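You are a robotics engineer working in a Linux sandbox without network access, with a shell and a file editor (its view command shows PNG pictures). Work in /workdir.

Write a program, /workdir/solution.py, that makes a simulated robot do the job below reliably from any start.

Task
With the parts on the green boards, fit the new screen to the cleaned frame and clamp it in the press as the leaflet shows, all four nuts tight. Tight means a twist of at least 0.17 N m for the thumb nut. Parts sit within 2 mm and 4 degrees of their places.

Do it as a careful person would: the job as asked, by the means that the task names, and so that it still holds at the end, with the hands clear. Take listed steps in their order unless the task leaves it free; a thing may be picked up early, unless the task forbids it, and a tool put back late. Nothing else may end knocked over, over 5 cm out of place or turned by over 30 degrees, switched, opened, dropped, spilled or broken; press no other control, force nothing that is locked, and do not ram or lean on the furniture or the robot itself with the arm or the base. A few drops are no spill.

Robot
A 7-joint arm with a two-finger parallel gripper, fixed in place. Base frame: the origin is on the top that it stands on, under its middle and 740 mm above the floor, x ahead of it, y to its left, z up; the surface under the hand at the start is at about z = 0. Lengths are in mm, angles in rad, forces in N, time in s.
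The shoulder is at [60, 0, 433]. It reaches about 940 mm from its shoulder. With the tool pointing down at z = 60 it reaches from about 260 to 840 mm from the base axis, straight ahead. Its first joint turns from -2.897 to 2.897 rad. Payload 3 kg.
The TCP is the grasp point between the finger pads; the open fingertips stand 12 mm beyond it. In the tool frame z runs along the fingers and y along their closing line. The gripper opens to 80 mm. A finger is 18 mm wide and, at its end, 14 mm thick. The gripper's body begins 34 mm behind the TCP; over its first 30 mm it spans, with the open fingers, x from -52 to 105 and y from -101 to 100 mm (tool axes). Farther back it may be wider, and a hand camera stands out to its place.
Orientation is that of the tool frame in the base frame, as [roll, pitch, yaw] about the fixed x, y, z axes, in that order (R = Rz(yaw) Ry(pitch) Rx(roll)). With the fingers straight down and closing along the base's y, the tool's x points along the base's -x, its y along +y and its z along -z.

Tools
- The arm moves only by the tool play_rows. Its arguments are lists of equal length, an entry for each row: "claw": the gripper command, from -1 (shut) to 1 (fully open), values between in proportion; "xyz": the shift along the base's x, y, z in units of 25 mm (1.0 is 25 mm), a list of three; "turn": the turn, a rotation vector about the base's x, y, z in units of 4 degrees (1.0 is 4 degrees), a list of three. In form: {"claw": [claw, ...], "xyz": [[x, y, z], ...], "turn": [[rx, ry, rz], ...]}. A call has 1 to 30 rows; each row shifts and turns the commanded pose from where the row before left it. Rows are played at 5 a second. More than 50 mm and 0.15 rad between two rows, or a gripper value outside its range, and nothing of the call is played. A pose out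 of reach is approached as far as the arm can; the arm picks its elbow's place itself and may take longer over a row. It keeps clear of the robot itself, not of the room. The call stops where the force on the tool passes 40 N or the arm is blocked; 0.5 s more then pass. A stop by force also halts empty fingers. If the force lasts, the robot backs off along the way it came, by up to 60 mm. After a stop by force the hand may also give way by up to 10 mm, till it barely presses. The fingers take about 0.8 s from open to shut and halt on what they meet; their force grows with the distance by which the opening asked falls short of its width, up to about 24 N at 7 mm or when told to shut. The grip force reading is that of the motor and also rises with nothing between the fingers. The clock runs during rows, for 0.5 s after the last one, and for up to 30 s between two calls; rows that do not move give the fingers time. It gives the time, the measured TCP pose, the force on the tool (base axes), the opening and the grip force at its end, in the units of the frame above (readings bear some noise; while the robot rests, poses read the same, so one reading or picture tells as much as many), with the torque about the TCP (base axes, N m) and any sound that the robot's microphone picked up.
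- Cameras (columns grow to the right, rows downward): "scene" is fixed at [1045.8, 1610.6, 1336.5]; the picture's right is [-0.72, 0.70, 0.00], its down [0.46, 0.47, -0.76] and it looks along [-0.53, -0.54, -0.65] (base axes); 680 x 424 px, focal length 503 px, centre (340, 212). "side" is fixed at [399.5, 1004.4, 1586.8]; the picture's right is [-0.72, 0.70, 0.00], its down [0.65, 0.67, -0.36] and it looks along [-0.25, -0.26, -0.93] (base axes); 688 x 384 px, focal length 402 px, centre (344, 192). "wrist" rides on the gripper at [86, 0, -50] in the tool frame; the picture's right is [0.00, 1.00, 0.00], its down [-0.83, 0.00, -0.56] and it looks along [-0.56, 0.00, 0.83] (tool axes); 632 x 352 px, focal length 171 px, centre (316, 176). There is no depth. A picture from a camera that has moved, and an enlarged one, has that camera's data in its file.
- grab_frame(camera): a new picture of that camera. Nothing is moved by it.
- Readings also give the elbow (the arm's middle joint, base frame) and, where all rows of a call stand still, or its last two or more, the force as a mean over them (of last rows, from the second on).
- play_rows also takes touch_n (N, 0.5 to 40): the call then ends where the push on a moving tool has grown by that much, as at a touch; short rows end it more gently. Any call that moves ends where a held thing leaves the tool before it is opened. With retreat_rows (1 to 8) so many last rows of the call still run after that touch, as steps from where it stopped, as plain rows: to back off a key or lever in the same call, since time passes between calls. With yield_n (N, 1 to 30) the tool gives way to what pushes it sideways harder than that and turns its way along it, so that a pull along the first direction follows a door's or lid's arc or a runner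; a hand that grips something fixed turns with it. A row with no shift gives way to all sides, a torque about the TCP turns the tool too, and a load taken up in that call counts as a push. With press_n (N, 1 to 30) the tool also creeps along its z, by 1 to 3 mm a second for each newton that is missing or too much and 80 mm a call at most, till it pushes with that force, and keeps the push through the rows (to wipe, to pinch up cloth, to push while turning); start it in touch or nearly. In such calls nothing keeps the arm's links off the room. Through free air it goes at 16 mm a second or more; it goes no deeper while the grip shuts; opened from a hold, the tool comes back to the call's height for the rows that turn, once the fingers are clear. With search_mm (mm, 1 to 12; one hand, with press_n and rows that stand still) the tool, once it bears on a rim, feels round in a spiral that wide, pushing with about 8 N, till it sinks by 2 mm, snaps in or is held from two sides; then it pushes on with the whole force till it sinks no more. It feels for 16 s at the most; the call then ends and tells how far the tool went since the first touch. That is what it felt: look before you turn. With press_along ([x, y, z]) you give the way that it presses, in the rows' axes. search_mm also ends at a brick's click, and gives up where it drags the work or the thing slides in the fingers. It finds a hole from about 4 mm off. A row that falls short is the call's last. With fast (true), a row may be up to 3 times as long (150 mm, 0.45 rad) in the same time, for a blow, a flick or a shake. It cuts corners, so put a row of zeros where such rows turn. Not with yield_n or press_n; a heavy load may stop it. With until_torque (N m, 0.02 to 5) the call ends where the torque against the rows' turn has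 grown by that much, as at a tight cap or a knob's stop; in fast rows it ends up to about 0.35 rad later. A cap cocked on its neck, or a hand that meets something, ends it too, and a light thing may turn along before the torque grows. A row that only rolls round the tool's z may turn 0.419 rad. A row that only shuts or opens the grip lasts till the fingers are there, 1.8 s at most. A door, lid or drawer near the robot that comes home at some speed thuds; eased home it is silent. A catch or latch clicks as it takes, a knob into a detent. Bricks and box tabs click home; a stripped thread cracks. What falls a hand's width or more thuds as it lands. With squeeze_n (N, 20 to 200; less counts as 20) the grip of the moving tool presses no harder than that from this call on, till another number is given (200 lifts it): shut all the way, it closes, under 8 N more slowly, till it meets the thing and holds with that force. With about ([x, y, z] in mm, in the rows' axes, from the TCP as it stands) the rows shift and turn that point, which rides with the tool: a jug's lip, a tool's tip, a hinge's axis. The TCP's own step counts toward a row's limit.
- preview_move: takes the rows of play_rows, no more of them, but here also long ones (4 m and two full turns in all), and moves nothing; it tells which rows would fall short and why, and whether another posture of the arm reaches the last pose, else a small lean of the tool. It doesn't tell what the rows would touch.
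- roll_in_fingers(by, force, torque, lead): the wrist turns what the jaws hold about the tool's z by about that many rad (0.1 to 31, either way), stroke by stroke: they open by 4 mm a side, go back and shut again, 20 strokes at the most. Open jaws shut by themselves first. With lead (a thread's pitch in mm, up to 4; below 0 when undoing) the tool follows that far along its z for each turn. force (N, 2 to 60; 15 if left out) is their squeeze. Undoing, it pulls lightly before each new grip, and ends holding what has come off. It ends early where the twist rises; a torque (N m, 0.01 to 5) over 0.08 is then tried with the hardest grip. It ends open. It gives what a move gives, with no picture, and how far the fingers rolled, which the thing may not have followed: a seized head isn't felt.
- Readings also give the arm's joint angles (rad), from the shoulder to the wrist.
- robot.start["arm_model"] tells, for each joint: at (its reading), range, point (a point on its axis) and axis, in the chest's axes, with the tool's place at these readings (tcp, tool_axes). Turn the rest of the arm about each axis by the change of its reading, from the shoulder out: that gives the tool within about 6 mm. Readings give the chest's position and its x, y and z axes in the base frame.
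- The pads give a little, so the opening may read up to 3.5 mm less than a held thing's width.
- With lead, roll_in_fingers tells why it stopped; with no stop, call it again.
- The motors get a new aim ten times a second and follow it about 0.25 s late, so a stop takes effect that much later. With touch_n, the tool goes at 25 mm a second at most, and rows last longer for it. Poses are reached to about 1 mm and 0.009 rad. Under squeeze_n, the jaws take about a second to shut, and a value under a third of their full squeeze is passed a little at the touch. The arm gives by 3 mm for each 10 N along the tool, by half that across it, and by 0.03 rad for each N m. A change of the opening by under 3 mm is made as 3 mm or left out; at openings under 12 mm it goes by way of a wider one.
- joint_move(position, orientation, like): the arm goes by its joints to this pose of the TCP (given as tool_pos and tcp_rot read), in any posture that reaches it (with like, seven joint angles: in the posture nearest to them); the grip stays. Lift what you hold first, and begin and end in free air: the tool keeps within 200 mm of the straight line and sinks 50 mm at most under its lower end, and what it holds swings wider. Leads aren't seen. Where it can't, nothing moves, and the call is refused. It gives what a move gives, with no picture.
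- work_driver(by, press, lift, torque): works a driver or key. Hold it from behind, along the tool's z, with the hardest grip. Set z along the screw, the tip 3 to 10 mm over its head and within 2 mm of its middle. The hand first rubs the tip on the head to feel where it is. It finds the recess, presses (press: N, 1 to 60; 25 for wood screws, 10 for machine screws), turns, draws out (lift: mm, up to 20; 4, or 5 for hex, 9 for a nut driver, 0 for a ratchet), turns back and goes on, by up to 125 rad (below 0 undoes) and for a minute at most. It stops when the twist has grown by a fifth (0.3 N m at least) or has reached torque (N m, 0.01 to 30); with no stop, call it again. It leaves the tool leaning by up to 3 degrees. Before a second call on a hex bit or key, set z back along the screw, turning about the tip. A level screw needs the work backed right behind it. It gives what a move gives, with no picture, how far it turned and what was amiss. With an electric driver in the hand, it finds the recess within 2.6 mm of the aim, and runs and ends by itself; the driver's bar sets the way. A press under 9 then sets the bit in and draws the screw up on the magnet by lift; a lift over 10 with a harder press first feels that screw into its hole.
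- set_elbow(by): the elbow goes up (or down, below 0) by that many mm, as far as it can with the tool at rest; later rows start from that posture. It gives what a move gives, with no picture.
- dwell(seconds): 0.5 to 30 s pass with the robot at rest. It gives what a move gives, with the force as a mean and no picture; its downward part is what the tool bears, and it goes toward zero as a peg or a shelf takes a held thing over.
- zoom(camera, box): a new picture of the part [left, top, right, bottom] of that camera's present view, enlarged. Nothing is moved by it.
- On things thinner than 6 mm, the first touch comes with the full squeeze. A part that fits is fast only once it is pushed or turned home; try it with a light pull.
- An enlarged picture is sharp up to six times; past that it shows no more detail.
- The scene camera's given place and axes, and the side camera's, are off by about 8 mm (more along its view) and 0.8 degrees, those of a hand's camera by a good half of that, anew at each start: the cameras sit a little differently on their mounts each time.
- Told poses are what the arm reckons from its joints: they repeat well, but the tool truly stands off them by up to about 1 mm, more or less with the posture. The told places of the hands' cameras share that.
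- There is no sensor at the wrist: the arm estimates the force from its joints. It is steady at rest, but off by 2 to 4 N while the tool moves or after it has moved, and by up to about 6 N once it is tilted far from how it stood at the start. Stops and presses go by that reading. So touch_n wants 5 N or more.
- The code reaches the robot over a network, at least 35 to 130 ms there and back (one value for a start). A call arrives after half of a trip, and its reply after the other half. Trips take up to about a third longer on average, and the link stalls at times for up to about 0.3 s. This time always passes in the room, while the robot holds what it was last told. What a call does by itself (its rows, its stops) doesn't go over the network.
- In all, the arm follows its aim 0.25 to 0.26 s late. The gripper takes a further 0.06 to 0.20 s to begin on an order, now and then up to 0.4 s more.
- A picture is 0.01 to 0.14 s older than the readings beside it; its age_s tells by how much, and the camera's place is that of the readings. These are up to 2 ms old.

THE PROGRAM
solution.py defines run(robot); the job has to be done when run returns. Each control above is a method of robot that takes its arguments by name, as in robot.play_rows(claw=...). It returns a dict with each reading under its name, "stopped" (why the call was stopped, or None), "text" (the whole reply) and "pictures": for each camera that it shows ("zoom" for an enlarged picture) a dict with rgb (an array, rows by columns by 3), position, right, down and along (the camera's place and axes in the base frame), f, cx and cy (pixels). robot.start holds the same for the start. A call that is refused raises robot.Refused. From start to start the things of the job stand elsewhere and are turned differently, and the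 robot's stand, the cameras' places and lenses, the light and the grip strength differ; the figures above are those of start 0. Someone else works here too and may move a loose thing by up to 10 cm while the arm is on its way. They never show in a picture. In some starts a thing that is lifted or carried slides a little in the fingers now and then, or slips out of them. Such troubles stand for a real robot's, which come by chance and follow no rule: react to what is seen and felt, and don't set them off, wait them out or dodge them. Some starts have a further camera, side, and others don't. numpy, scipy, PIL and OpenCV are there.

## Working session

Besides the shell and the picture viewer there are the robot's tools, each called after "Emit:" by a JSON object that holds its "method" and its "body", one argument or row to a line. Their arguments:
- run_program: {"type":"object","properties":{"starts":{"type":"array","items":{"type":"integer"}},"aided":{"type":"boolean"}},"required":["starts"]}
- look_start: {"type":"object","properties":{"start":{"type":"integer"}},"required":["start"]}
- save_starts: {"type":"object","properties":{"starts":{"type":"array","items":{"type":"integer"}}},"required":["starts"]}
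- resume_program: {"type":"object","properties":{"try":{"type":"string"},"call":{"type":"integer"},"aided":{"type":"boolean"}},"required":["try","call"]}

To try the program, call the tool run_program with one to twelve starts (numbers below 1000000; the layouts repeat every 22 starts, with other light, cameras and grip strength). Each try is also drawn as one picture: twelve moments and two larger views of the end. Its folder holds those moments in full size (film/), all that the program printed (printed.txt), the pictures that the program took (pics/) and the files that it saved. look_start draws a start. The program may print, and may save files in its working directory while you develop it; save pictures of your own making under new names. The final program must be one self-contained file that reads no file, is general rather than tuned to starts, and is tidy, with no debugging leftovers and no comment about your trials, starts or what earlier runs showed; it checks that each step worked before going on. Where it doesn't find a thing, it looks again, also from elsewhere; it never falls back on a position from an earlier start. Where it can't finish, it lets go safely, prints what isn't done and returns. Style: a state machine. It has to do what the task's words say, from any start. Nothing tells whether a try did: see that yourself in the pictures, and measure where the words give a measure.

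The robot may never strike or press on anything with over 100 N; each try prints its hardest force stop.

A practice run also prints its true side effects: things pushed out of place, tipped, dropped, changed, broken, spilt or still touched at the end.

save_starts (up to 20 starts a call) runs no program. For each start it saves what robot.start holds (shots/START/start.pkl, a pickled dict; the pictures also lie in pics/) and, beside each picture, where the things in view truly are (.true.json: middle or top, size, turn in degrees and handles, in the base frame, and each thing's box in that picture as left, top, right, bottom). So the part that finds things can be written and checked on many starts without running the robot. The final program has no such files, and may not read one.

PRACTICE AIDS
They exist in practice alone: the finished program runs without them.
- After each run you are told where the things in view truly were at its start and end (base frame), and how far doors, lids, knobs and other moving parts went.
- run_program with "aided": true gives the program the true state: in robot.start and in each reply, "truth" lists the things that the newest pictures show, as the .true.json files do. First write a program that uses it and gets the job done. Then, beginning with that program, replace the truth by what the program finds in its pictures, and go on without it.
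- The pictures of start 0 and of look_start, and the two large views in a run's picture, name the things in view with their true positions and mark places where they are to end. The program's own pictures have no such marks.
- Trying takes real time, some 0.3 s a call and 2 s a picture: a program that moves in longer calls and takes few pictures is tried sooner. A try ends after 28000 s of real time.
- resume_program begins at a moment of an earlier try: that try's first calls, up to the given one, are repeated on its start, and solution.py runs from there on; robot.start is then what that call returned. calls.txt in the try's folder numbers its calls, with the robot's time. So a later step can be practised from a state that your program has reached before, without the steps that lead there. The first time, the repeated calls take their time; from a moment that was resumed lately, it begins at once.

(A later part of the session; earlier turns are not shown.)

```bash
cd /workdir && ls && wc -l src/*.py && cat build.sh && cat src/a_geometry.py src/c_things.py
```

```text
S
__pycache__
base.py
build.sh
cal2.pkl
cal3.pkl
calls.py
chain.py
crop.py
dev.py
dev_cal.py
devtail.py
dry.py
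ed.py
ev.py
exp.py
frw.pkl
grid.py
meas.py
mkset.py
mksurv.py
mont.py
o1.txt
o2.txt
off.py
old
ortho.py
pics
pre.py
runs
sets
shots
show.py
sla.pkl
slb.pkl
solution.py
src
st017.pkl
st020.pkl
st021.pkl
start0
stops.pkl
surv
sv.py
t.py
t2.py
truth_all.pkl
truthtab.py
v
    92 src/a_geometry.py
   157 src/b_models.py
   184 src/c_things.py
   133 src/d_vision.py
   127 src/e_fitting.py
   150 src/f_recognition.py
    87 src/g_hand.py
   226 src/h_arm.py
    80 src/i_bench.py
   236 src/j_scout.py
   246 src/k_grips.py
   134 src/l_finder.py
   208 src/m_hands.py
   258 src/z_run.py
  2318 total
#!/bin/bash
# build.sh [final | file...]
cd /workdir
if [ "$1" = final ]; then cat src/[a-z]_*.py | grep -v '#D$' > solution.py; else cat src/[a-z]_*.py devtail.py "$@" > solution.py; fi
python3 -m py_compile solution.py && wc -l solution.py
import copy
import functools
import itertools

import cv2
import numpy as np
from scipy.sparse import coo_matrix
from scipy.sparse.csgraph import connected_components
from scipy.spatial import ConvexHull, cKDTree
from scipy.spatial.transform import Rotation

# ----------------------------------------------------------------------------------------------
# Geometry. Poses are 4 x 4 matrices, lengths are in mm.
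# ----------------------------------------------------------------------------------------------

X, Y, Z = np.eye(3)


def unit(v):
    v = np.asarray(v, float)
    return v / np.maximum(np.linalg.norm(v, axis=-1, keepdims=True), 1e-12)


def pose(position=(0, 0, 0), axes=np.eye(3)):
    result = np.eye(4)
    result[:3, :3], result[:3, 3] = axes, position
    return result


def shift(x=0.0, y=0.0, z=0.0):
    return pose((x, y, z))


def turn(axis, degrees):
    return pose(axes=Rotation.from_rotvec(unit(axis) * np.radians(degrees)).as_matrix())


def nudge(step):
    """The pose made of a shift step[:3] and a rotation vector step[3:]."""
    return pose(step[:3], Rotation.from_rotvec(step[3:]).as_matrix())


def inverse(p):
    return pose(-p[:3, :3].T @ p[:3, 3], p[:3, :3].T)


def place(p, points):
    return np.asarray(points, float) @ p[:3, :3].T + p[:3, 3]


def difference(goal, now):
    """The shift and the rotation vector, in base axes, that take one pose to another."""
    rotation = Rotation.from_matrix(goal[:3, :3] @ now[:3, :3].T).as_rotvec()
    return np.r_[goal[:3, 3] - now[:3, 3], rotation]


def moved(p, step):
    """A pose shifted and turned about its own origin by a step in base axes."""
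    return pose(p[:3, 3] + step[:3], Rotation.from_rotvec(step[3:]).as_matrix() @ p[:3, :3])


def angle(a, b):
    return np.degrees(np.arccos(np.clip(unit(a) @ unit(b), -1, 1)))


def heading(v):
    return np.degrees(np.arctan2(v[1], v[0]))


def wrap(degrees, period=360):
    return (degrees + period / 2) % period - period / 2


def upright(p):
    """A pose turned about its origin, by the shortest way, until its z points up."""
    axis = np.cross(p[:3, 2], Z) if p[2, 2] > -0.999 else p[:3, 1]
    return moved(p, np.r_[0, 0, 0, unit(axis) * np.radians(tilt(p))])


def tilt(p):
    return angle(p[:3, 2], Z)


def tool_down(yaw, pitch=0.0):
    """Fingers down and the camera looking along yaw; pitch lifts the camera's side."""
    return turn(Z, yaw) @ turn(Y, 180 + pitch)


def grid(xs, ys, z=0.0):
    points = np.full((len(ys), len(xs), 3), float(z))
    points[..., 0], points[..., 1] = xs, np.reshape(ys, (-1, 1))
    return points


# ----------------------------------------------------------------------------------------------
# The things of the job. The press's frame lies on its top, with x along the arrow; a part's
# frame lies in its middle, with the axes that it has in the press.
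# ----------------------------------------------------------------------------------------------

DARK, GLASS, NOT_GLASS, PALE, GREY, YELLOW, ORANGE, RED, GREEN, BLUE = range(10)


def corners(x, y):
    return [(x, y), (-x, y), (-x, -y), (x, -y)]


STUDS, STUD_HEIGHT = corners(52.2, 41.1), 33.0
PRESS_OUTLINE = rectangle(184.8, 108.6, 6)
READER_POCKET, EARPIECE_POCKET, SELFIE_POCKET = (-43.9, 0), (57.9, -16), (57.9, 0)
FRAME_FLOOR, FRAME_RIM = 2.75, 3.9


def press_model():
    arrow = np.array([(0, -3), (8, -3), (8, -7.5), (18.5, 0), (8, 7.5), (8, 3), (0, 3)]) + (12.95, 44.2)
    model = mark(PRESS_OUTLINE, -1.06, 5, -1) + mark(arrow, 0, 2, 1) + patch(arrow, 0, 2, YELLOW)
    model += patch(rectangle(170, 70), 0, 12, DARK)
    for hole, stud in zip(corners(76.85, 15.05), STUDS):
        model += mark(circle(5.1, hole), 0, 2, -1) + mark(circle(4.1, stud), STUD_HEIGHT, 2)
    return model


def press_points():
    """The press as an obstacle."""
    model = patch(PRESS_OUTLINE, 0, 3) + wall(PRESS_OUTLINE, -12, 0.5, 2)
    for stud, rib in zip(STUDS, corners(31, 32.5)):
        model += wall(circle(6, stud), 0, STUD_HEIGHT, 1.5) + patch(circle(6, stud), STUD_HEIGHT, 1)
        model += patch(rectangle(18, 3, 0, rib), 6.3, 1)
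    return model.skin[:, POINT]


def stop_model():
    model = solid(rectangle(16, 49.9, 2.2), -1.35, 8.5, 2, YELLOW) + core(7.2, 24.2, -0.8, 8.2)
    for y in (-15.05, 15.05):
        model += solid(circle(4.7, (0, y)), -7.6, -1.5, 1.5, GREY)
    return model


def frame_model():
    bay = [(-53.6, -23.15), (28.05, -23.15), (28.05, 23.15), (-53.6, 23.15),
           (-53.6, 9.3), (-34.85, 9.3), (-34.85, -9.3), (-53.6, -9.3)]
    dark = [np.array(bay), rectangle(17.45, 47.4, 1.5, (40.8, 0)), rectangle(8.7, 11.5, 2, (57.7, 17.4))]
    pockets = [rectangle(11.4, 12.4, 0, READER_POCKET), rectangle(7.4, 13.4, 0, EARPIECE_POCKET),
               rectangle(9.4, 9.4, 0, SELFIE_POCKET)]
    sheet = rectangle(120.6, 52.4, 2.5, (2.7, 0))
    recess = rectangle(133.4, 57.4, 6.8)
    model = solid(rectangle(136, 60, 8.2), -4, FRAME_RIM, 4, holes=[recess]) + mark(recess, FRAME_RIM, 5, -1)
    model += mark(sheet, FRAME_FLOOR, 3, 1) + patch(sheet, FRAME_FLOOR, 4, PALE, holes=dark + pockets)
    model += patch(dark[0], FRAME_FLOOR, 9, DARK)
    return sum((mark(outline, FRAME_FLOOR, 2.5, -1) for outline in dark + pockets), model)


def lens_model(length, width, lens, height, colour):
    model = solid(rectangle(length, width, 0.3), -1.8, 2, 1, colour, holes=[circle(lens + 0.5)])
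    model += patch(circle(lens - 1.5), height, 1, GLASS) + patch(circle(lens - 1.5), -1.8, 1, NOT_GLASS, -Z)
    return model + mark(circle(lens), height, 0.7, -1)


def earpiece_model():
    grille = rectangle(5.2, 11.2)
    model = solid(rectangle(6.9, 12.9, 0.3), -1.9, 1.9, 1, DARK, -1, [grille])
    return model + mark(grille, 1.9, 1, 1) + patch(grille, 1.9, 1.5, PALE) + patch(grille, -1.9, 1, DARK, -Z)


def screen_model():
    outline, tab = rectangle(133, 57, 6.6), rectangle(9.35, 12.6, 2, (59.8, -17.6))
    model = mark(outline, 1, 3, -1) + patch(outline, 1, 9, DARK, holes=[tab]) + patch(outline, 1, 4)
    return model + wall(outline, -1, 1, 2) + mark(tab, 1, 1.5) + patch(tab, 1, 2, RED)


def sleeve_model():
    model = solid(circle(13.9), -8, 8, 1.5, PALE, holes=[circle(8.3)])
    for side in (1, -1):
        model += mark(circle(8.3), 8 * side, 1.5, -1, side * Z) + mark(circle(6.55), 7.25 * side, 1, -1, side * Z)
    return model


def plate_model():
    model = solid(rectangle(137.8, 103.8, 6), -15, -7, 4) + solid(circle(21.8), -7, 15.2, 2.5, DARK, -1)
    return sum((mark(circle(7.1, stud), -7, 2) for stud in STUDS), model + core(7, 7, -7, 15))


def nut_model():
    bore = [circle(7.5)]
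    model = solid(circle(24.2), -3.5, 7.5, 2, YELLOW, holes=bore) + solid(circle(14), -7.5, -3.5, 2, YELLOW, holes=bore)
    model += mark(bore[0], 7.5, 1.2, -1) + mark(bore[0], -7.5, 1.2, -1, -Z)
    return model + core(8.3, 8.3, -3.2, 7.2) + core(8.3, 8.3, -3.2, 7.2).at(turn(Z, 45))


def board(length, width, z, gap):
    """The green board around a part that lies in its own place."""
    return skin_model(along(rectangle(length + 2 * gap, width + 2 * gap, gap), z, gap / 3)[0], Z, GREEN)


def leans(axes, angles):
    return [turn(axis, degrees) for axis in axes for degrees in angles]


def rolls(axis, angles, z):
    return [shift(z=z) @ turn(axis, degrees) @ shift(z=-z) for degrees in angles]


class Part:
    """A kind of part.

    folds: into how many like pieces a full turn about its z falls (0: it is round).
    sign: the colour, or the heights above the bench, by which it is first noticed.
    leans: how it may lie if it isn't upright. twins: other poses in which it looks much the same.
    body: the length, width, bottom and top of what the fingers hold.
    bite: how far below that top the fingertips should be.
    entry: how far above its seat it first meets something. drop: from how far it may be let go.
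    floor: the height, from its seated middle, of what the fingertips would land on.
    rests: the tilts at which it stays put on the bench. home: what is around it in its own place.
    """

    def __init__(self, name, model, folds, sign, leans, body, bite, entry, drop, floor,
                 rests=(0,), twins=(), home=None):
        self.name, self.model, self.folds, self.sign, self.leans = name, model, folds, sign, leans
        self.body, self.bite, self.entry, self.drop, self.floor = body, bite, entry, drop, floor
        self.rests, self.twins, self.home = rests, twins, home
        self.points = np.vstack([model.edges[:, POINT], model.skin[:, POINT]])
        self.low, self.high = self.points.min(0), self.points.max(0)
        self.radius = np.linalg.norm(self.points, axis=1).max()
        self.large, self.tiny, self.thin = self.radius > 50, self.radius < 10, body[3] - body[2] < 5
        self.round = not folds or (self.large and body[0] == body[1])

    def turns_at(self, rest, step):
        """The ways to lie at a tilt."""
        span = 360 if rest % 180 else 360 / self.folds if self.folds else 1
        return [turn(Z, yaw) @ turn(Y, rest) for yaw in np.arange(0, span, step)]

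    def leaning_turns(self, step):
        return [turn(Z, yaw) @ lean for lean in self.leans for yaw in np.arange(0, 360, step)]

    def like_turns(self):
        return [turn(Z, yaw) for yaw in np.arange(0, 360, 360 / (self.folds or 24))]

    def box(self, where):
        middle, half = box(self.low, self.high)
        return where @ middle, half


PRESS, PRESS_POINTS = press_model(), press_points()
SLANTS, TUMBLES = leans((X, Y), (8, -8)), leans((X, Y), (25, 50, 90)) + [turn(X, 180)]
STOP = Part("end stop", stop_model(), 2, YELLOW, leans([Y], (25, 70, 135, 180)) + leans([X], (15, 90)),
            (16, 50, -1.1, 8.5), bite=7, entry=7, drop=3, floor=-1.4, rests=(0, 50, 90), twins=rolls(Y, (90, 180, 270), 3.7))
FRAME = Part("frame", frame_model(), 1, (5, 30), SLANTS,
             (120, 60, -4, FRAME_RIM), bite=4.5, entry=10, drop=0, floor=-4.2, twins=[turn(Z, 180)])
READER = Part("fingerprint reader", lens_model(10.9, 11.9, 5.9, 2.1, ORANGE), 2, ORANGE, TUMBLES,
              (11, 12, -1.8, 2), bite=2.3, entry=4, drop=3.5, floor=2, rests=(0, 90), twins=[turn(Z, 90), turn(X, 180)])
EARPIECE = Part("earpiece", earpiece_model(), 2, (-1, 30), TUMBLES, (7, 13, -1.9, 1.9), bite=2.2, entry=4, drop=6, floor=2,
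                rests=(0, 90), twins=[turn(X, 180)], home=board(7, 13, -2, 5))
SELFIE = Part("selfie camera", lens_model(8.7, 8.7, 6.5, 2.45, PALE), 4, (-1, 30), TUMBLES, (9, 9, -1.8, 2),
              bite=2.4, entry=4, drop=4.5, floor=2.3, rests=(0, 90), twins=[turn(X, 180)], home=board(9, 9, -2, 5))
SCREEN = Part("screen", screen_model(), 1, (1, 30), SLANTS,
              (118, 57, -1, 1), bite=1.6, entry=1.2, drop=2.2, floor=0.25, twins=[turn(Z, 180)])
PAD = Part("pad", solid(rectangle(126, 52, 6), -2.4, 3.2, 4, RED), 2, RED, SLANTS,
           (112, 52, -3.2, 3.2), bite=4.5, entry=0, drop=0, floor=-3.4)
SLEEVE = Part("sleeve", sleeve_model(), 0, (9, 32), leans([Y], (25, 50, 70, 90)),
              (14, 14, -8, 8), bite=8, entry=33, drop=5, floor=-8, rests=(0, 90))
PLATE = Part("plate", plate_model(), 2, (26, 62), SLANTS, (22, 22, -7, 15.2), bite=16, entry=17, drop=0, floor=-7)
NUT = Part("thumb nut", nut_model(), 0, YELLOW, leans([Y], (20, 43, 65, 90, 135, 180)),
           (24.5, 24.5, -3.5, 7.5), bite=9, entry=9, drop=0, floor=-7.5, rests=(0, 90), twins=rolls(Y, [180], 2))
KINDS = (STOP, FRAME, READER, EARPIECE, SELFIE, SCREEN, PAD, SLEEVE, PLATE, NUT)

# The leaflet's steps: each part, what it is placed by (the press or the frame), and its seat there.
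CROSSWISE = [STUDS[i] for i in (0, 2, 1, 3)]
STEPS = ([(STOP, PRESS, (x, 0, 1.5)) for x in (-76.85, 76.85)]
         + [(FRAME, PRESS, (0, 0, 4.3)),
            (READER, FRAME, (*READER_POCKET, FRAME_FLOOR - 2)),
            (EARPIECE, FRAME, (*EARPIECE_POCKET, FRAME_FLOOR - 2)),
            (SELFIE, FRAME, (*SELFIE_POCKET, FRAME_FLOOR - 2.3)),
            (SCREEN, FRAME, (0, 0, FRAME_FLOOR + 0.9)),
            (PAD, FRAME, (0, 0, FRAME_FLOOR + 5.3))]
         + [(SLEEVE, PRESS, (*stud, 8)) for stud in STUDS]
         + [(PLATE, PRESS, (0, 0, 31))]
         + [(NUT, PRESS, (*stud, 31.5)) for stud in CROSSWISE])
```

```bash
cd /workdir && cat src/h_arm.py src/j_scout.py
```

```text
class Trouble(Exception):
    """Something didn't go as planned; the step is tried again."""


class Dropped(Trouble):
    """The held thing has left the fingers."""


class Blocked(Trouble):
    """The hand has met something where the way was thought to be free."""


class Obstructed(Trouble):
    """The held part has landed on something short of its place."""


class OutOfReach(Trouble):
    """There is no clear way to a place."""


class Arm:
    """Moves the tool and works the fingers. Every move starts from the measured pose."""

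    def __init__(self, robot):
        self.robot, self.chain = robot, Chain(robot.start)
        self.claw, self.holding = 1.0, False
        self.read(robot.start)

    def read(self, reply):
        self.reply = reply
        self.tool = pose(reply["tool_pos"], Rotation.from_euler("xyz", reply["tcp_rot"]).as_matrix())
        self.joints, self.opening = np.array(reply["joint angles"]), reply["opening"]
        self.force = np.array(reply["ft_force"])
        if self.holding and (self.opening < 2 or "left the" in (reply["stopped"] or "")):
            self.holding = False
            raise Dropped("the part has left the fingers")
        return reply["stopped"]

    def play(self, steps, **options):
        """Plays steps of six numbers as rows. Gives why they were stopped, if they were."""
        for first in range(0, len(steps), 30):
            rows = np.array(steps[first:first + 30])
            stopped = self.read(self.robot.play_rows(claw=[self.claw] * len(rows), xyz=(rows[:, :3] / 25).tolist(),
                                                     turn=(np.degrees(rows[:, 3:]) / 4).tolist(), **options))
            if stopped:
                return stopped
        return None

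    def steps_through(self, goals, stride):
        steps, last = [], self.tool
        for goal in goals:
            step = difference(goal, last)
            count = int(max(np.linalg.norm(step[:3]) / stride, np.linalg.norm(step[3:]) / 0.14)) + 1
            steps, last = steps + [step / count] * count, goal
        return steps

    def move(self, *goals, stride=48.0):
        """Moves through free air. If something is in the way, it backs away from that."""
        for way in (goals, goals[-1:]):
            steps = self.steps_through(way, stride)
            ends = self.tool[:3, 3] + np.cumsum(steps, 0)[:, :3]
            stopped = self.play(steps)
            if stopped:
                last = steps[np.linalg.norm(ends - self.tool[:3, 3], axis=1).argmin()]
                self.play([-last * min(1, 20 / (np.linalg.norm(last[:3]) + 1e-6))])
                raise Blocked(f"a move was {stopped}")
            miss = np.linalg.norm(self.tool[:3, 3] - goals[-1][:3, 3])
            if miss < 3:
                return
            if miss > 15:
                break
        raise Trouble("a move fell short")

    def rise(self, height, stride=48.0):
        self.move(shift(z=height) @ self.tool, stride=stride)

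    def feel(self, goal, stride=1.0, touch=7.0):
        """Moves slowly until it gets there or touches something. Tells whether it touched.

        The force is only an estimate, so a stop counts once the tool gets no farther on a second go.
        """
        for attempt in range(6):
            before = self.tool[:3, 3]
            stopped = self.play(self.steps_through([goal], stride), touch_n=touch)
            left, went = (np.linalg.norm(self.tool[:3, 3] - point) for point in (goal[:3, 3], before))
            if not stopped or left < 0.8:
                return bool(stopped) or left > 1.5
            if attempt and went < 1:
                break
            stride = min(stride, 0.7)
        return True

    def press(self, force, rows=6, **options):
        """Pushes down with a force for a while, and eases off again. Gives the tool's pose under the push."""
        self.play([np.zeros(6)] * rows, press_n=force, press_along=[0, 0, -1], **options)
        pressed = self.tool
        self.play([np.r_[0, 0, 0.3 * np.clip(self.force[2] - 1, 0, force), 0, 0, 0]])
        return pressed

    def sound(self, goal):
        """Lowers the tool until it bears on something at about a pose. Gives how far above the pose that is."""
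        self.feel(shift(z=-1) @ goal, 1.0, 6.0)
        return (self.press(6) - goal)[2, 3]

    def settle(self, goal, points, tolerance, tries=12, slack=0.5):
        """Corrects the pose until points of the tool's frame are within tolerance of their
        places sideways, and within slack in height."""
        for _ in range(tries):
            errors = place(goal, points) - place(self.tool, points)
            if np.hypot(*errors[:, :2].T).max() < tolerance and abs(errors[:, 2].mean()) < slack:
                return
            self.move(moved(self.tool, 0.8 * difference(goal, self.tool)))

    def set_opening(self, opening):
        claw, self.holding = float(np.clip(opening / 40 - 1, -1, 1)), False
        if claw != self.claw:
            self.claw = claw
            self.play([np.zeros(6)])

    def take_posture(self, goal):
        """Goes by the joints to a pose in free air, with the elbow up. Tells whether it could."""
        joints, orientation = self.chain.solve(goal), Rotation.from_matrix(goal[:3, :3]).as_euler("xyz")
        if joints is None:
            return False
        try:
            reply = self.robot.joint_move(position=goal[:3, 3].tolist(), orientation=orientation.tolist(),
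                                          like=joints.tolist())
        except self.robot.Refused:
            return False
        return not self.read(reply)

    def contorted(self):
        """Whether the wrist has flipped over, or is about to as the arm unfolds."""
        return abs(self.joints[4]) > (0.7 if self.joints[5] < 0 else 1.7)

    def raise_elbow(self):
        if abs(self.joints[2]) > 0.3:
            self.read(self.robot.set_elbow(by=200))

    def can_follow(self, stations):
        """Asks the robot whether it could go through the stations, from where it is."""
        poses = [self.tool] + self.arcs(self.tool, stations, 200, 0.6)
        poses = [poses[int(round(i))] for i in np.linspace(0, len(poses) - 1, min(len(poses), 31))]
        rows = np.array([difference(b, a) for a, b in zip(poses, poses[1:])])
        try:
            reply = self.robot.preview_move(claw=[self.claw] * len(rows), xyz=(rows[:, :3] / 25).tolist(),
                                            turn=(np.degrees(rows[:, 3:]) / 4).tolist())
        except self.robot.Refused:
            return False
        return "fall short" not in reply["text"]

    def arcs(self, start, stations, *strides):
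        return [p for a, b in zip([start] + stations, stations) for p in self.arc(a, b, *strides)]

    def arc(self, start, goal, stride=44.0, turning_stride=0.135):
        """Poses that swing round the base from start to goal, the way that the wrist can turn."""
        a, b = self.chain.polar(start), self.chain.polar(goal)
        change = abs(b - a)
        length = np.linalg.norm((np.radians(change[0]) * max(a[1], b[1]), change[1], change[2]))
        turning = np.radians(abs((b - a)[0] + (b - a)[3])) + np.linalg.norm(change[4:])
        count = int(max(length / stride, turning / turning_stride)) + 1
        return [self.chain.unpolar(a + (b - a) * (i + 1) / count) for i in range(count)]


class Camera:
    """The wrist camera. Its true place on the hand is measured on the fingers and the press."""

    WIDE, MIDDLE = (120, 0, 512, 218), (160, 45, 472, 219)

    def __init__(self, arm):
        self.arm = arm
        self.lens = picture = arm.robot.start["pictures"]["wrist"]
        axes = Rotation.from_matrix(np.c_[picture["right"], picture["down"], picture["along"]]).as_matrix()
        self.mount = inverse(arm.tool) @ pose(picture["position"], axes)
        self.white = white_of(picture)
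        self.finger_views = []

    def view(self, picture):
        return View(picture, self.arm.tool @ self.mount, self.arm.tool, self.white)

    def zoom(self, bounds):
        return self.view(self.arm.robot.zoom(camera="wrist", box=[float(b) for b in bounds])["pictures"]["zoom"])

    def shoot(self, points):
        """An enlarged picture that holds the given points."""
        whole = self.view(self.lens)
        pixels = np.clip(whole.project(np.asarray(points)), 0, whole.size)
        shape = whole.size / whole.size[0]
        size = shape * np.clip((np.ptp(pixels, axis=0) / shape).max(), whole.size[0] / 6, whole.size[0])
        corner = np.clip((pixels.min(0) + pixels.max(0) - size) / 2, 0, whole.size - size)
        return self.zoom(np.r_[corner, corner + size])

    def shoot_around(self, middle, radius):
        return self.shoot(middle + radius * np.array([X, -X, Y, -Y]) @ self.arm.tool[:3, :3].T)

    def look_at_fingers(self):
        """Keeps a picture of the empty fingers, and sets the camera's place by it."""
        fingers = finger_model(self.arm.opening)
        view = self.shoot(place(self.arm.tool, fingers.edges[:, POINT] * (1, 1.25, 1.6)))
        view.camera, view.tool, where = self.mount, np.eye(4), np.eye(4)
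        if not self.finger_views:
            front = pose((9, 0, 0), np.c_[Y, Z, X])
            where = search(fingers.at(inverse(front)), [view], front, [np.eye(4)], (14, 18, 18), 1.0)[0][1] @ inverse(front)
        where, _ = fit(fingers, where, [view], (2, 1.5, 1, 0.7, 0.5), (30, 30, 30, 0.005, 0.005, 0.005))
        self.mount = inverse(where) @ self.mount
        self.finger_views.append((view, fingers))

    def calibrate(self, model, where, views, reaches):
        """Fits the camera's place and the pose of a level thing together. Gives that pose."""
        for reach in reaches:
            matrix, pull = np.diag([0.01, 0.01, 0.01, 10, 10, 10, 0.01, 0.01, 0.01, 1e9, 1e9, 10]), np.zeros(12)
            for view, thing, moves in [(v, model.at(where), 1) for v in views] + [(*f, 0) for f in self.finger_views]:
                view.camera = view.tool @ self.mount
                points, planes, errors, weights = edge_equations(view, thing, reach if moves else 0.5)
                own = -lever(place(inverse(view.tool), points), planes @ view.tool[:3, :3], self.mount[:3, 3])
                change = np.c_[own, moves * lever(points, planes, where[:3, 3])]
                weights = weights * (min(view.scale(where[:3, 3]) / 2, 1) ** 2 if moves else 10)
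                matrix += change.T @ (change * weights[:, None])
                pull -= change.T @ (weights * errors)
            step = np.linalg.solve(matrix, pull)
            self.mount, where = moved(self.mount, step[:6]), upright(moved(where, step[6:]))
        for view in views:
            view.camera = view.tool @ self.mount
        return where


class Scout:
    """Looks at the bench, keeps its map, and takes the hand from place to place."""

    HEADROOM = 60.0

    def __init__(self, arm, camera):
        self.arm, self.camera = arm, camera
        self.press = self.frame = None
        self.tall = robot_skin(arm.chain.shoulder)
        self.low = np.zeros((0, 3))
        self.fitted = []
        self.surveys = []

    def press_points(self):
        """The press with all that has been fitted to it."""
        return np.vstack([place(self.press, PRESS_POINTS)] + [place(where, part.points) for part, where in self.fitted])

    def over(self, tool, height):
        """Two poses over a pose: the same, raised as far toward a height as the arm can, and one to
        swing from. That one keeps off the base, and doesn't lean where the wrist would flip."""
        chain = self.arm.chain
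        values = chain.polar(tool)
        raised = [shift(z=rise) @ tool for rise in np.linspace(max(height - tool[2, 3], 0), 0, 6)]
        first = raised[0] if values[1] > 330 else next((p for p in raised if chain.solve(p) is not None), tool)
        values[1:3] = np.maximum(values[1:3], (300, height))
        values[4:] *= values[1] > 640
        return [first, chain.unpolar(values)]

    def way(self, start, goal, boxes, margin=10.0):
        """The stations of the lowest clear way between two poses; None if there is none."""
        ends = [start, goal, self.over(start, 0)[1], self.over(goal, 0)[1]]
        headroom = self.HEADROOM + 10 * any(part is PLATE for part, _ in self.fitted)
        base = max(p[2, 3] - lowest(p, boxes) for p in ends) + headroom
        room = min(clearance(p, boxes, self.tall, margin) for p in (start, goal)) - 3
        for height in np.arange(max(base, min(start[2, 3], goal[2, 3])), 480, 30):
            stations = self.over(start, height) + self.over(goal, height)[::-1]
            if all(clearance(p, boxes, self.tall, margin) >= room for p in self.arm.arcs(start, stations, 15)):
                return stations + [goal]
        return None

    def can_visit(self, goals, boxes):
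        """Whether there is a clear way through the goals that the arm can follow."""
        ways = [self.way(before, goal, boxes) for before, goal in zip([self.arm.tool] + goals, goals)]
        return None not in ways and self.arm.can_follow(sum(ways, []))

    def unwind(self, load=()):
        """Brings a contorted arm into an easy posture, high over the bench."""
        arm = self.arm
        if not arm.contorted():
            return
        bearing, radius, height, twist = arm.chain.polar(arm.tool)[:4]
        arm.play(arm.steps_through([shift(z=max(130 - height, 0)) @ arm.tool], 25))
        for outward, upward in ((420, 260), (440, 340), (450, 430)):
            goal = arm.chain.unpolar(np.r_[bearing, outward, upward, np.clip(twist, -45, 135), 0, 0, 0])
            if radius < 500 and clearance(goal, self.hand(load), self.tall, 50) >= 50 and arm.take_posture(goal):
                say('  unwound', arm.joints)  #D
                return

    def hand(self, load=()):
        return HAND_BOXES + finger_boxes(self.arm.opening) + list(load)

    def travel(self, goal, load=(), opening=None):
        """Goes up, across and down to a pose. The fingers may be set to an opening on top."""
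        arm = self.arm
        stations = self.way(arm.tool, goal, self.hand(load))
        if stations is None:
            raise OutOfReach("there is no clear way")
        if stations[0][2, 3] > arm.tool[2, 3] + 3:
            arm.move(stations[0])
        poses = [arm.tool] + arm.arcs(arm.tool, stations[1:-1])
        arm.move(*[p for last, p in zip(poses, poses[1:]) if abs(difference(p, last)).max() > 0.02] or stations[-2:-1])
        arm.raise_elbow()
        if opening is not None:
            arm.set_opening(opening)
        if not load:
            if stations[-2][2, 3] > goal[2, 3] + 1:
                arm.move(goal, stride=30)
        elif arm.feel(goal, 5, 8) and np.linalg.norm((arm.tool - goal)[:3, 3]) > 3:
            raise Obstructed("something is in the way")

    def eye_at(self, point, yaw, pitch):
        """The tool's pose that has the camera at a point."""
        turned = tool_down(yaw, pitch)
        return shift(*(point - place(turned, self.camera.mount[:3, 3]))) @ turned

    def find_press(self):
        arm, camera = self.arm, self.camera
        arm.rise(max(400 - arm.tool[2, 3], 0))
        first = arm.chain.polar(arm.tool)[0]
        for bearing in sorted((first, 0, 60, -60, 120, -120), key=lambda b: abs(b - first)):
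            if not arm.take_posture(arm.chain.unpolar(np.r_[bearing, 450, 430, 0, 0, 0, 0]) @ turn(Y, 12)):
                continue
            view = camera.zoom((60, 0, 572, 212))
            below = pose((*view.eye[:2], 12)) @ turn(Z, bearing) @ shift(x=120)
            for _, guess in search(PRESS, [view], below, leans([Z], range(0, 360, 5)), (330, 550, 0), 5.0, 3):
                close = camera.shoot_around(guess[:3, 3], 125)
                turns = leans([Z], np.r_[-8:9:2, 172:189:2])
                _, guess = search(PRESS, [close], guess, turns, (16, 16, 6), 2.0)[0]
                where, score = fit(PRESS, guess, [close], (4, 3, 2, 1.5, 1), (30, 30, 5, 0.003, 0.003, 1))
                if score > 0.4:
                    self.press = upright(where)
                    return
        raise Trouble("the press isn't to be seen")

    def overhead(self, eye, pitch):
        """A clear and reachable pose near the one that has the camera at a point; None if there is none."""
        tool = self.eye_at(eye, heading(-self.press[:3, 1]), pitch)
        away = (tool[:3, 3] - self.arm.chain.shoulder) * (1, 1, 0)
        tool = shift(*(unit(away) * np.clip(np.linalg.norm(away), 300, 760) - away)) @ tool
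        for _ in range(12):
            if self.arm.chain.solve(tool) is None:
                tool = shift(*(unit(away) * (20 if np.linalg.norm(away) < 450 else -20))) @ tool
            elif clearance(tool, self.hand(), self.tall, 20) < 20:
                tool = shift(z=30) @ tool
            else:
                return tool
        return None

    def pictures_from(self, eyes, pitch, bounds):
        views = []
        for tool in (self.overhead(eye, pitch) for eye in eyes):
            if tool is None or any(np.linalg.norm((tool - view.tool)[:3, 3]) < 40 for view in views):
                continue
            poses = self.arm.arc(self.arm.tool, tool)
            if views and all(clearance(p, self.hand(), self.tall, 15) >= 15 for p in poses):
                self.arm.move(*poses)
            else:
                self.travel(tool)
            views.append(self.camera.zoom(bounds))
        return views

    def fly_over(self, middle, columns, rows, height):
        spots = [(x, y, height) for i, y in enumerate(rows) for x in columns[::(-1) ** i]]
        eyes = place(pose(np.multiply(middle, (1, 1, 0)), self.press[:3, :3]), spots)
        return self.pictures_from(eyes, 25, self.camera.MIDDLE)

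    def survey_bench(self, aside=0):
        """Flies over the whole bench and maps it. The first time, it also notes what stands tall."""
        views = self.fly_over(self.press[:3, 3] + aside, (-340, -160, 20, 200), (280, 140, 0, -140), 420)
        if not self.surveys:
            eyes = place(self.press, ((-60, 60, 420), (-130, 60, 460), (-130, 130, 410), (-200, 60, 420)))
            fronts = self.pictures_from(eyes, -18, self.camera.WIDE)
            self.press = self.camera.calibrate(PRESS, self.press, views + fronts, (6, 4, 3, 2, 1.5))
            things = tall_things(agreed(relief(fronts, np.arange(-10, 310, 4.0), 2), 6))
            self.tall = np.vstack([self.tall, things, back_wall(self.press, things)])
        self.surveys.append(Survey(views, self.press[:3, 3], 620, bool(self.surveys)))
        self.low = thinned(agreed(self.surveys[-1].clouds, 3), 2)
        keep('survey', views, low=self.low, tall=self.tall, press=self.press, args=(self.press[:3, 3], 620, len(self.surveys) > 1)); say('survey', len(views))  #D

    def survey_around(self, middle, reach=170):
        """Looks over a part of the bench from lower down, and maps it anew."""
        views = self.fly_over(middle + 35 * self.press[:3, 1], (-90, 0, 90), (90, 0, -90), 250)
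        if len(views) > 2:
            self.surveys.append(Survey(views, middle, reach, True))
            fresh = near(thinned(agreed(self.surveys[-1].clouds, 2.5), 2), middle, reach)
            self.low = np.vstack([self.low[np.hypot(*(self.low - middle)[:, :2].T) > reach], fresh])
            keep('around', views, args=(middle, reach, True)); say('around', middle, len(views))  #D

    def in_sight(self, point, eye, margin):
        """Whether the line of sight to a point passes the tall things by a margin."""
        tall = near(self.tall, point, np.linalg.norm(eye - point) + margin)
        return cKDTree(np.linspace(eye, point, 40)).query(tall)[0].min(initial=np.inf) > margin

    def viewpoints(self, target, height, yaws=()):
        """Three clear and reachable poses from which the camera sees a point from different sides."""
        arm, boxes = self.arm, self.hand()
        now = heading(-arm.tool[:3, 0])
        patterns = ((0, ((-0.55, 0.4), (-0.55, -0.4), (0.03, 0))), (15, ((-0.45, 0.4), (-0.45, -0.4), (0.25, 0))),
                    (-20, ((-1.1, 0.35), (-1.1, -0.35), (-0.5, 0))))
        options = []
        for yaw, (pitch, offsets), aside, scale in itertools.product(
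                yaws if len(yaws) else now + np.arange(0, 360, 30), patterns, (0, 0.45, -0.45), (1, 1.25, 1.6, 2.2)):
            eyes = [target + place(turn(Z, yaw), (x, y + aside, 1)) * height * scale for x, y in offsets]
            tools = [self.eye_at(eye, yaw, pitch) for eye in eyes]
            cost = abs(wrap(yaw - now)) / 120 + abs(pitch) / 5 + 3 * abs(aside) + 6 * (scale - 1)
            options.append((cost + max(map(arm.chain.twist_cost, tools)), eyes, tools))
        for _, eyes, tools in sorted(options, key=lambda option: option[0]):
            if (all(clearance(shift(z=rise) @ tool, boxes, self.tall, 15) >= 15 for tool in tools for rise in (0, 50, 100))
                    and all(self.in_sight(target + 15 * Z, eye, 10) for eye in eyes)
                    and all(arm.chain.solve(tool) is not None for tool in tools)):
                tools.sort(key=lambda tool: np.linalg.norm((tool - arm.tool)[:3, 3]))
                if self.can_visit(tools, boxes):
                    return tools
        raise OutOfReach("there is no place to look from")

    def inspect(self, target, large, yaws=()):
        """Three close pictures of a place, for a large part or a small one."""
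        views = []
        for tool in self.viewpoints(target, 190 if large else 160, yaws):
            self.travel(tool)
            views.append(self.camera.shoot_around(target, 95 if large else 45))
        return views

    def measure_press(self):
        middle, camera = self.press[:3, 3], self.camera
        views = self.inspect(middle, True, [heading(-self.press[:3, 1]) + a for a in (0, 20, -20)])
        self.arm.set_opening(30)
        camera.look_at_fingers()
        self.arm.set_opening(80)
        views += self.inspect(middle, True, [heading(self.press[:3, 0]) + a for a in (0, 20, -20)])
        self.press = camera.calibrate(PRESS, self.press, views, (3, 2, 1.5, 1, 0.8, 0.6, 0.6))

    def forget(self, part, where):
        self.low = self.low[distance_to(self.low, [part.box(where)]) > 9]

    def note_obstacle(self, point):
        """Puts something that was felt near a point on the map."""
        self.low = np.vstack([self.low, patch(circle(40, point[:2]), 12, 4).skin[:, POINT]])

    def free_spots(self, part, wish, taken):
        """Level poses on the bench with room for a part, the handiest and the nearest to a wish first.
        taken: points that are known to belong to things."""
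        extents = [np.percentile(place(inverse(self.press), points), (2, 98), axis=0)
                   for points in (self.surveys[0].bare_top(), self.low[abs(self.low[:, 2]) < 4])]
        low, high = np.min(extents, (0, 1))[:2], np.max(extents, (0, 1))[:2]
        middles = grid(*(np.arange(a, b, 12) for a, b in zip(low, high)), -self.press[2, 3]).reshape(-1, 3)
        away = np.hypot(*(place(self.press, middles) - self.arm.chain.shoulder)[:, :2].T)
        middles, away = middles[(away > 330) & (away < 740)], away[(away > 330) & (away < 740)]
        solid_points = np.vstack([self.low[self.low[:, 2] > 2.5], self.press_points(), self.tall, taken])
        things, marks, tall = (cKDTree(place(inverse(self.press), points)[:, :2]) for points in (solid_points, self.low, self.tall))
        cost = np.linalg.norm(place(self.press, middles) - wish, axis=1) + 2 * np.maximum(abs(away - 540) - 80, 0)
        cost += 8 * np.maximum(160 - tall.query(middles[:, :2])[0], 0) + 4 * np.maximum(30 - marks.query(middles[:, :2])[0], 0)
        if part.large:
            footprint, margin = grid(*np.linspace(part.low, part.high, 13).T[:2]).reshape(-1, 3), 9
        else:
            footprint, margin = np.zeros((1, 3)), part.radius + 12
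        spots = []
        for turned in leans([Z], range(0, 180, 30) if part.large else [0]):
            covered = (middles[:, None] + place(turned, footprint))[..., :2]
            room = things.query(covered, distance_upper_bound=margin + 30)[0].min(1) - margin
            inside = np.minimum(covered - low, high - covered).min((1, 2)) - (0 if part.large else 50)
            total = cost + 5 * np.maximum(30 - room, 0) + 2 * np.maximum(30 - inside, 0)
            spots += [(total[i], self.press @ shift(*middles[i]) @ turned) for i in np.flatnonzero((room > 0) & (inside > 0))]
        return [spot for _, spot in sorted(spots, key=lambda spot: spot[0])]
```

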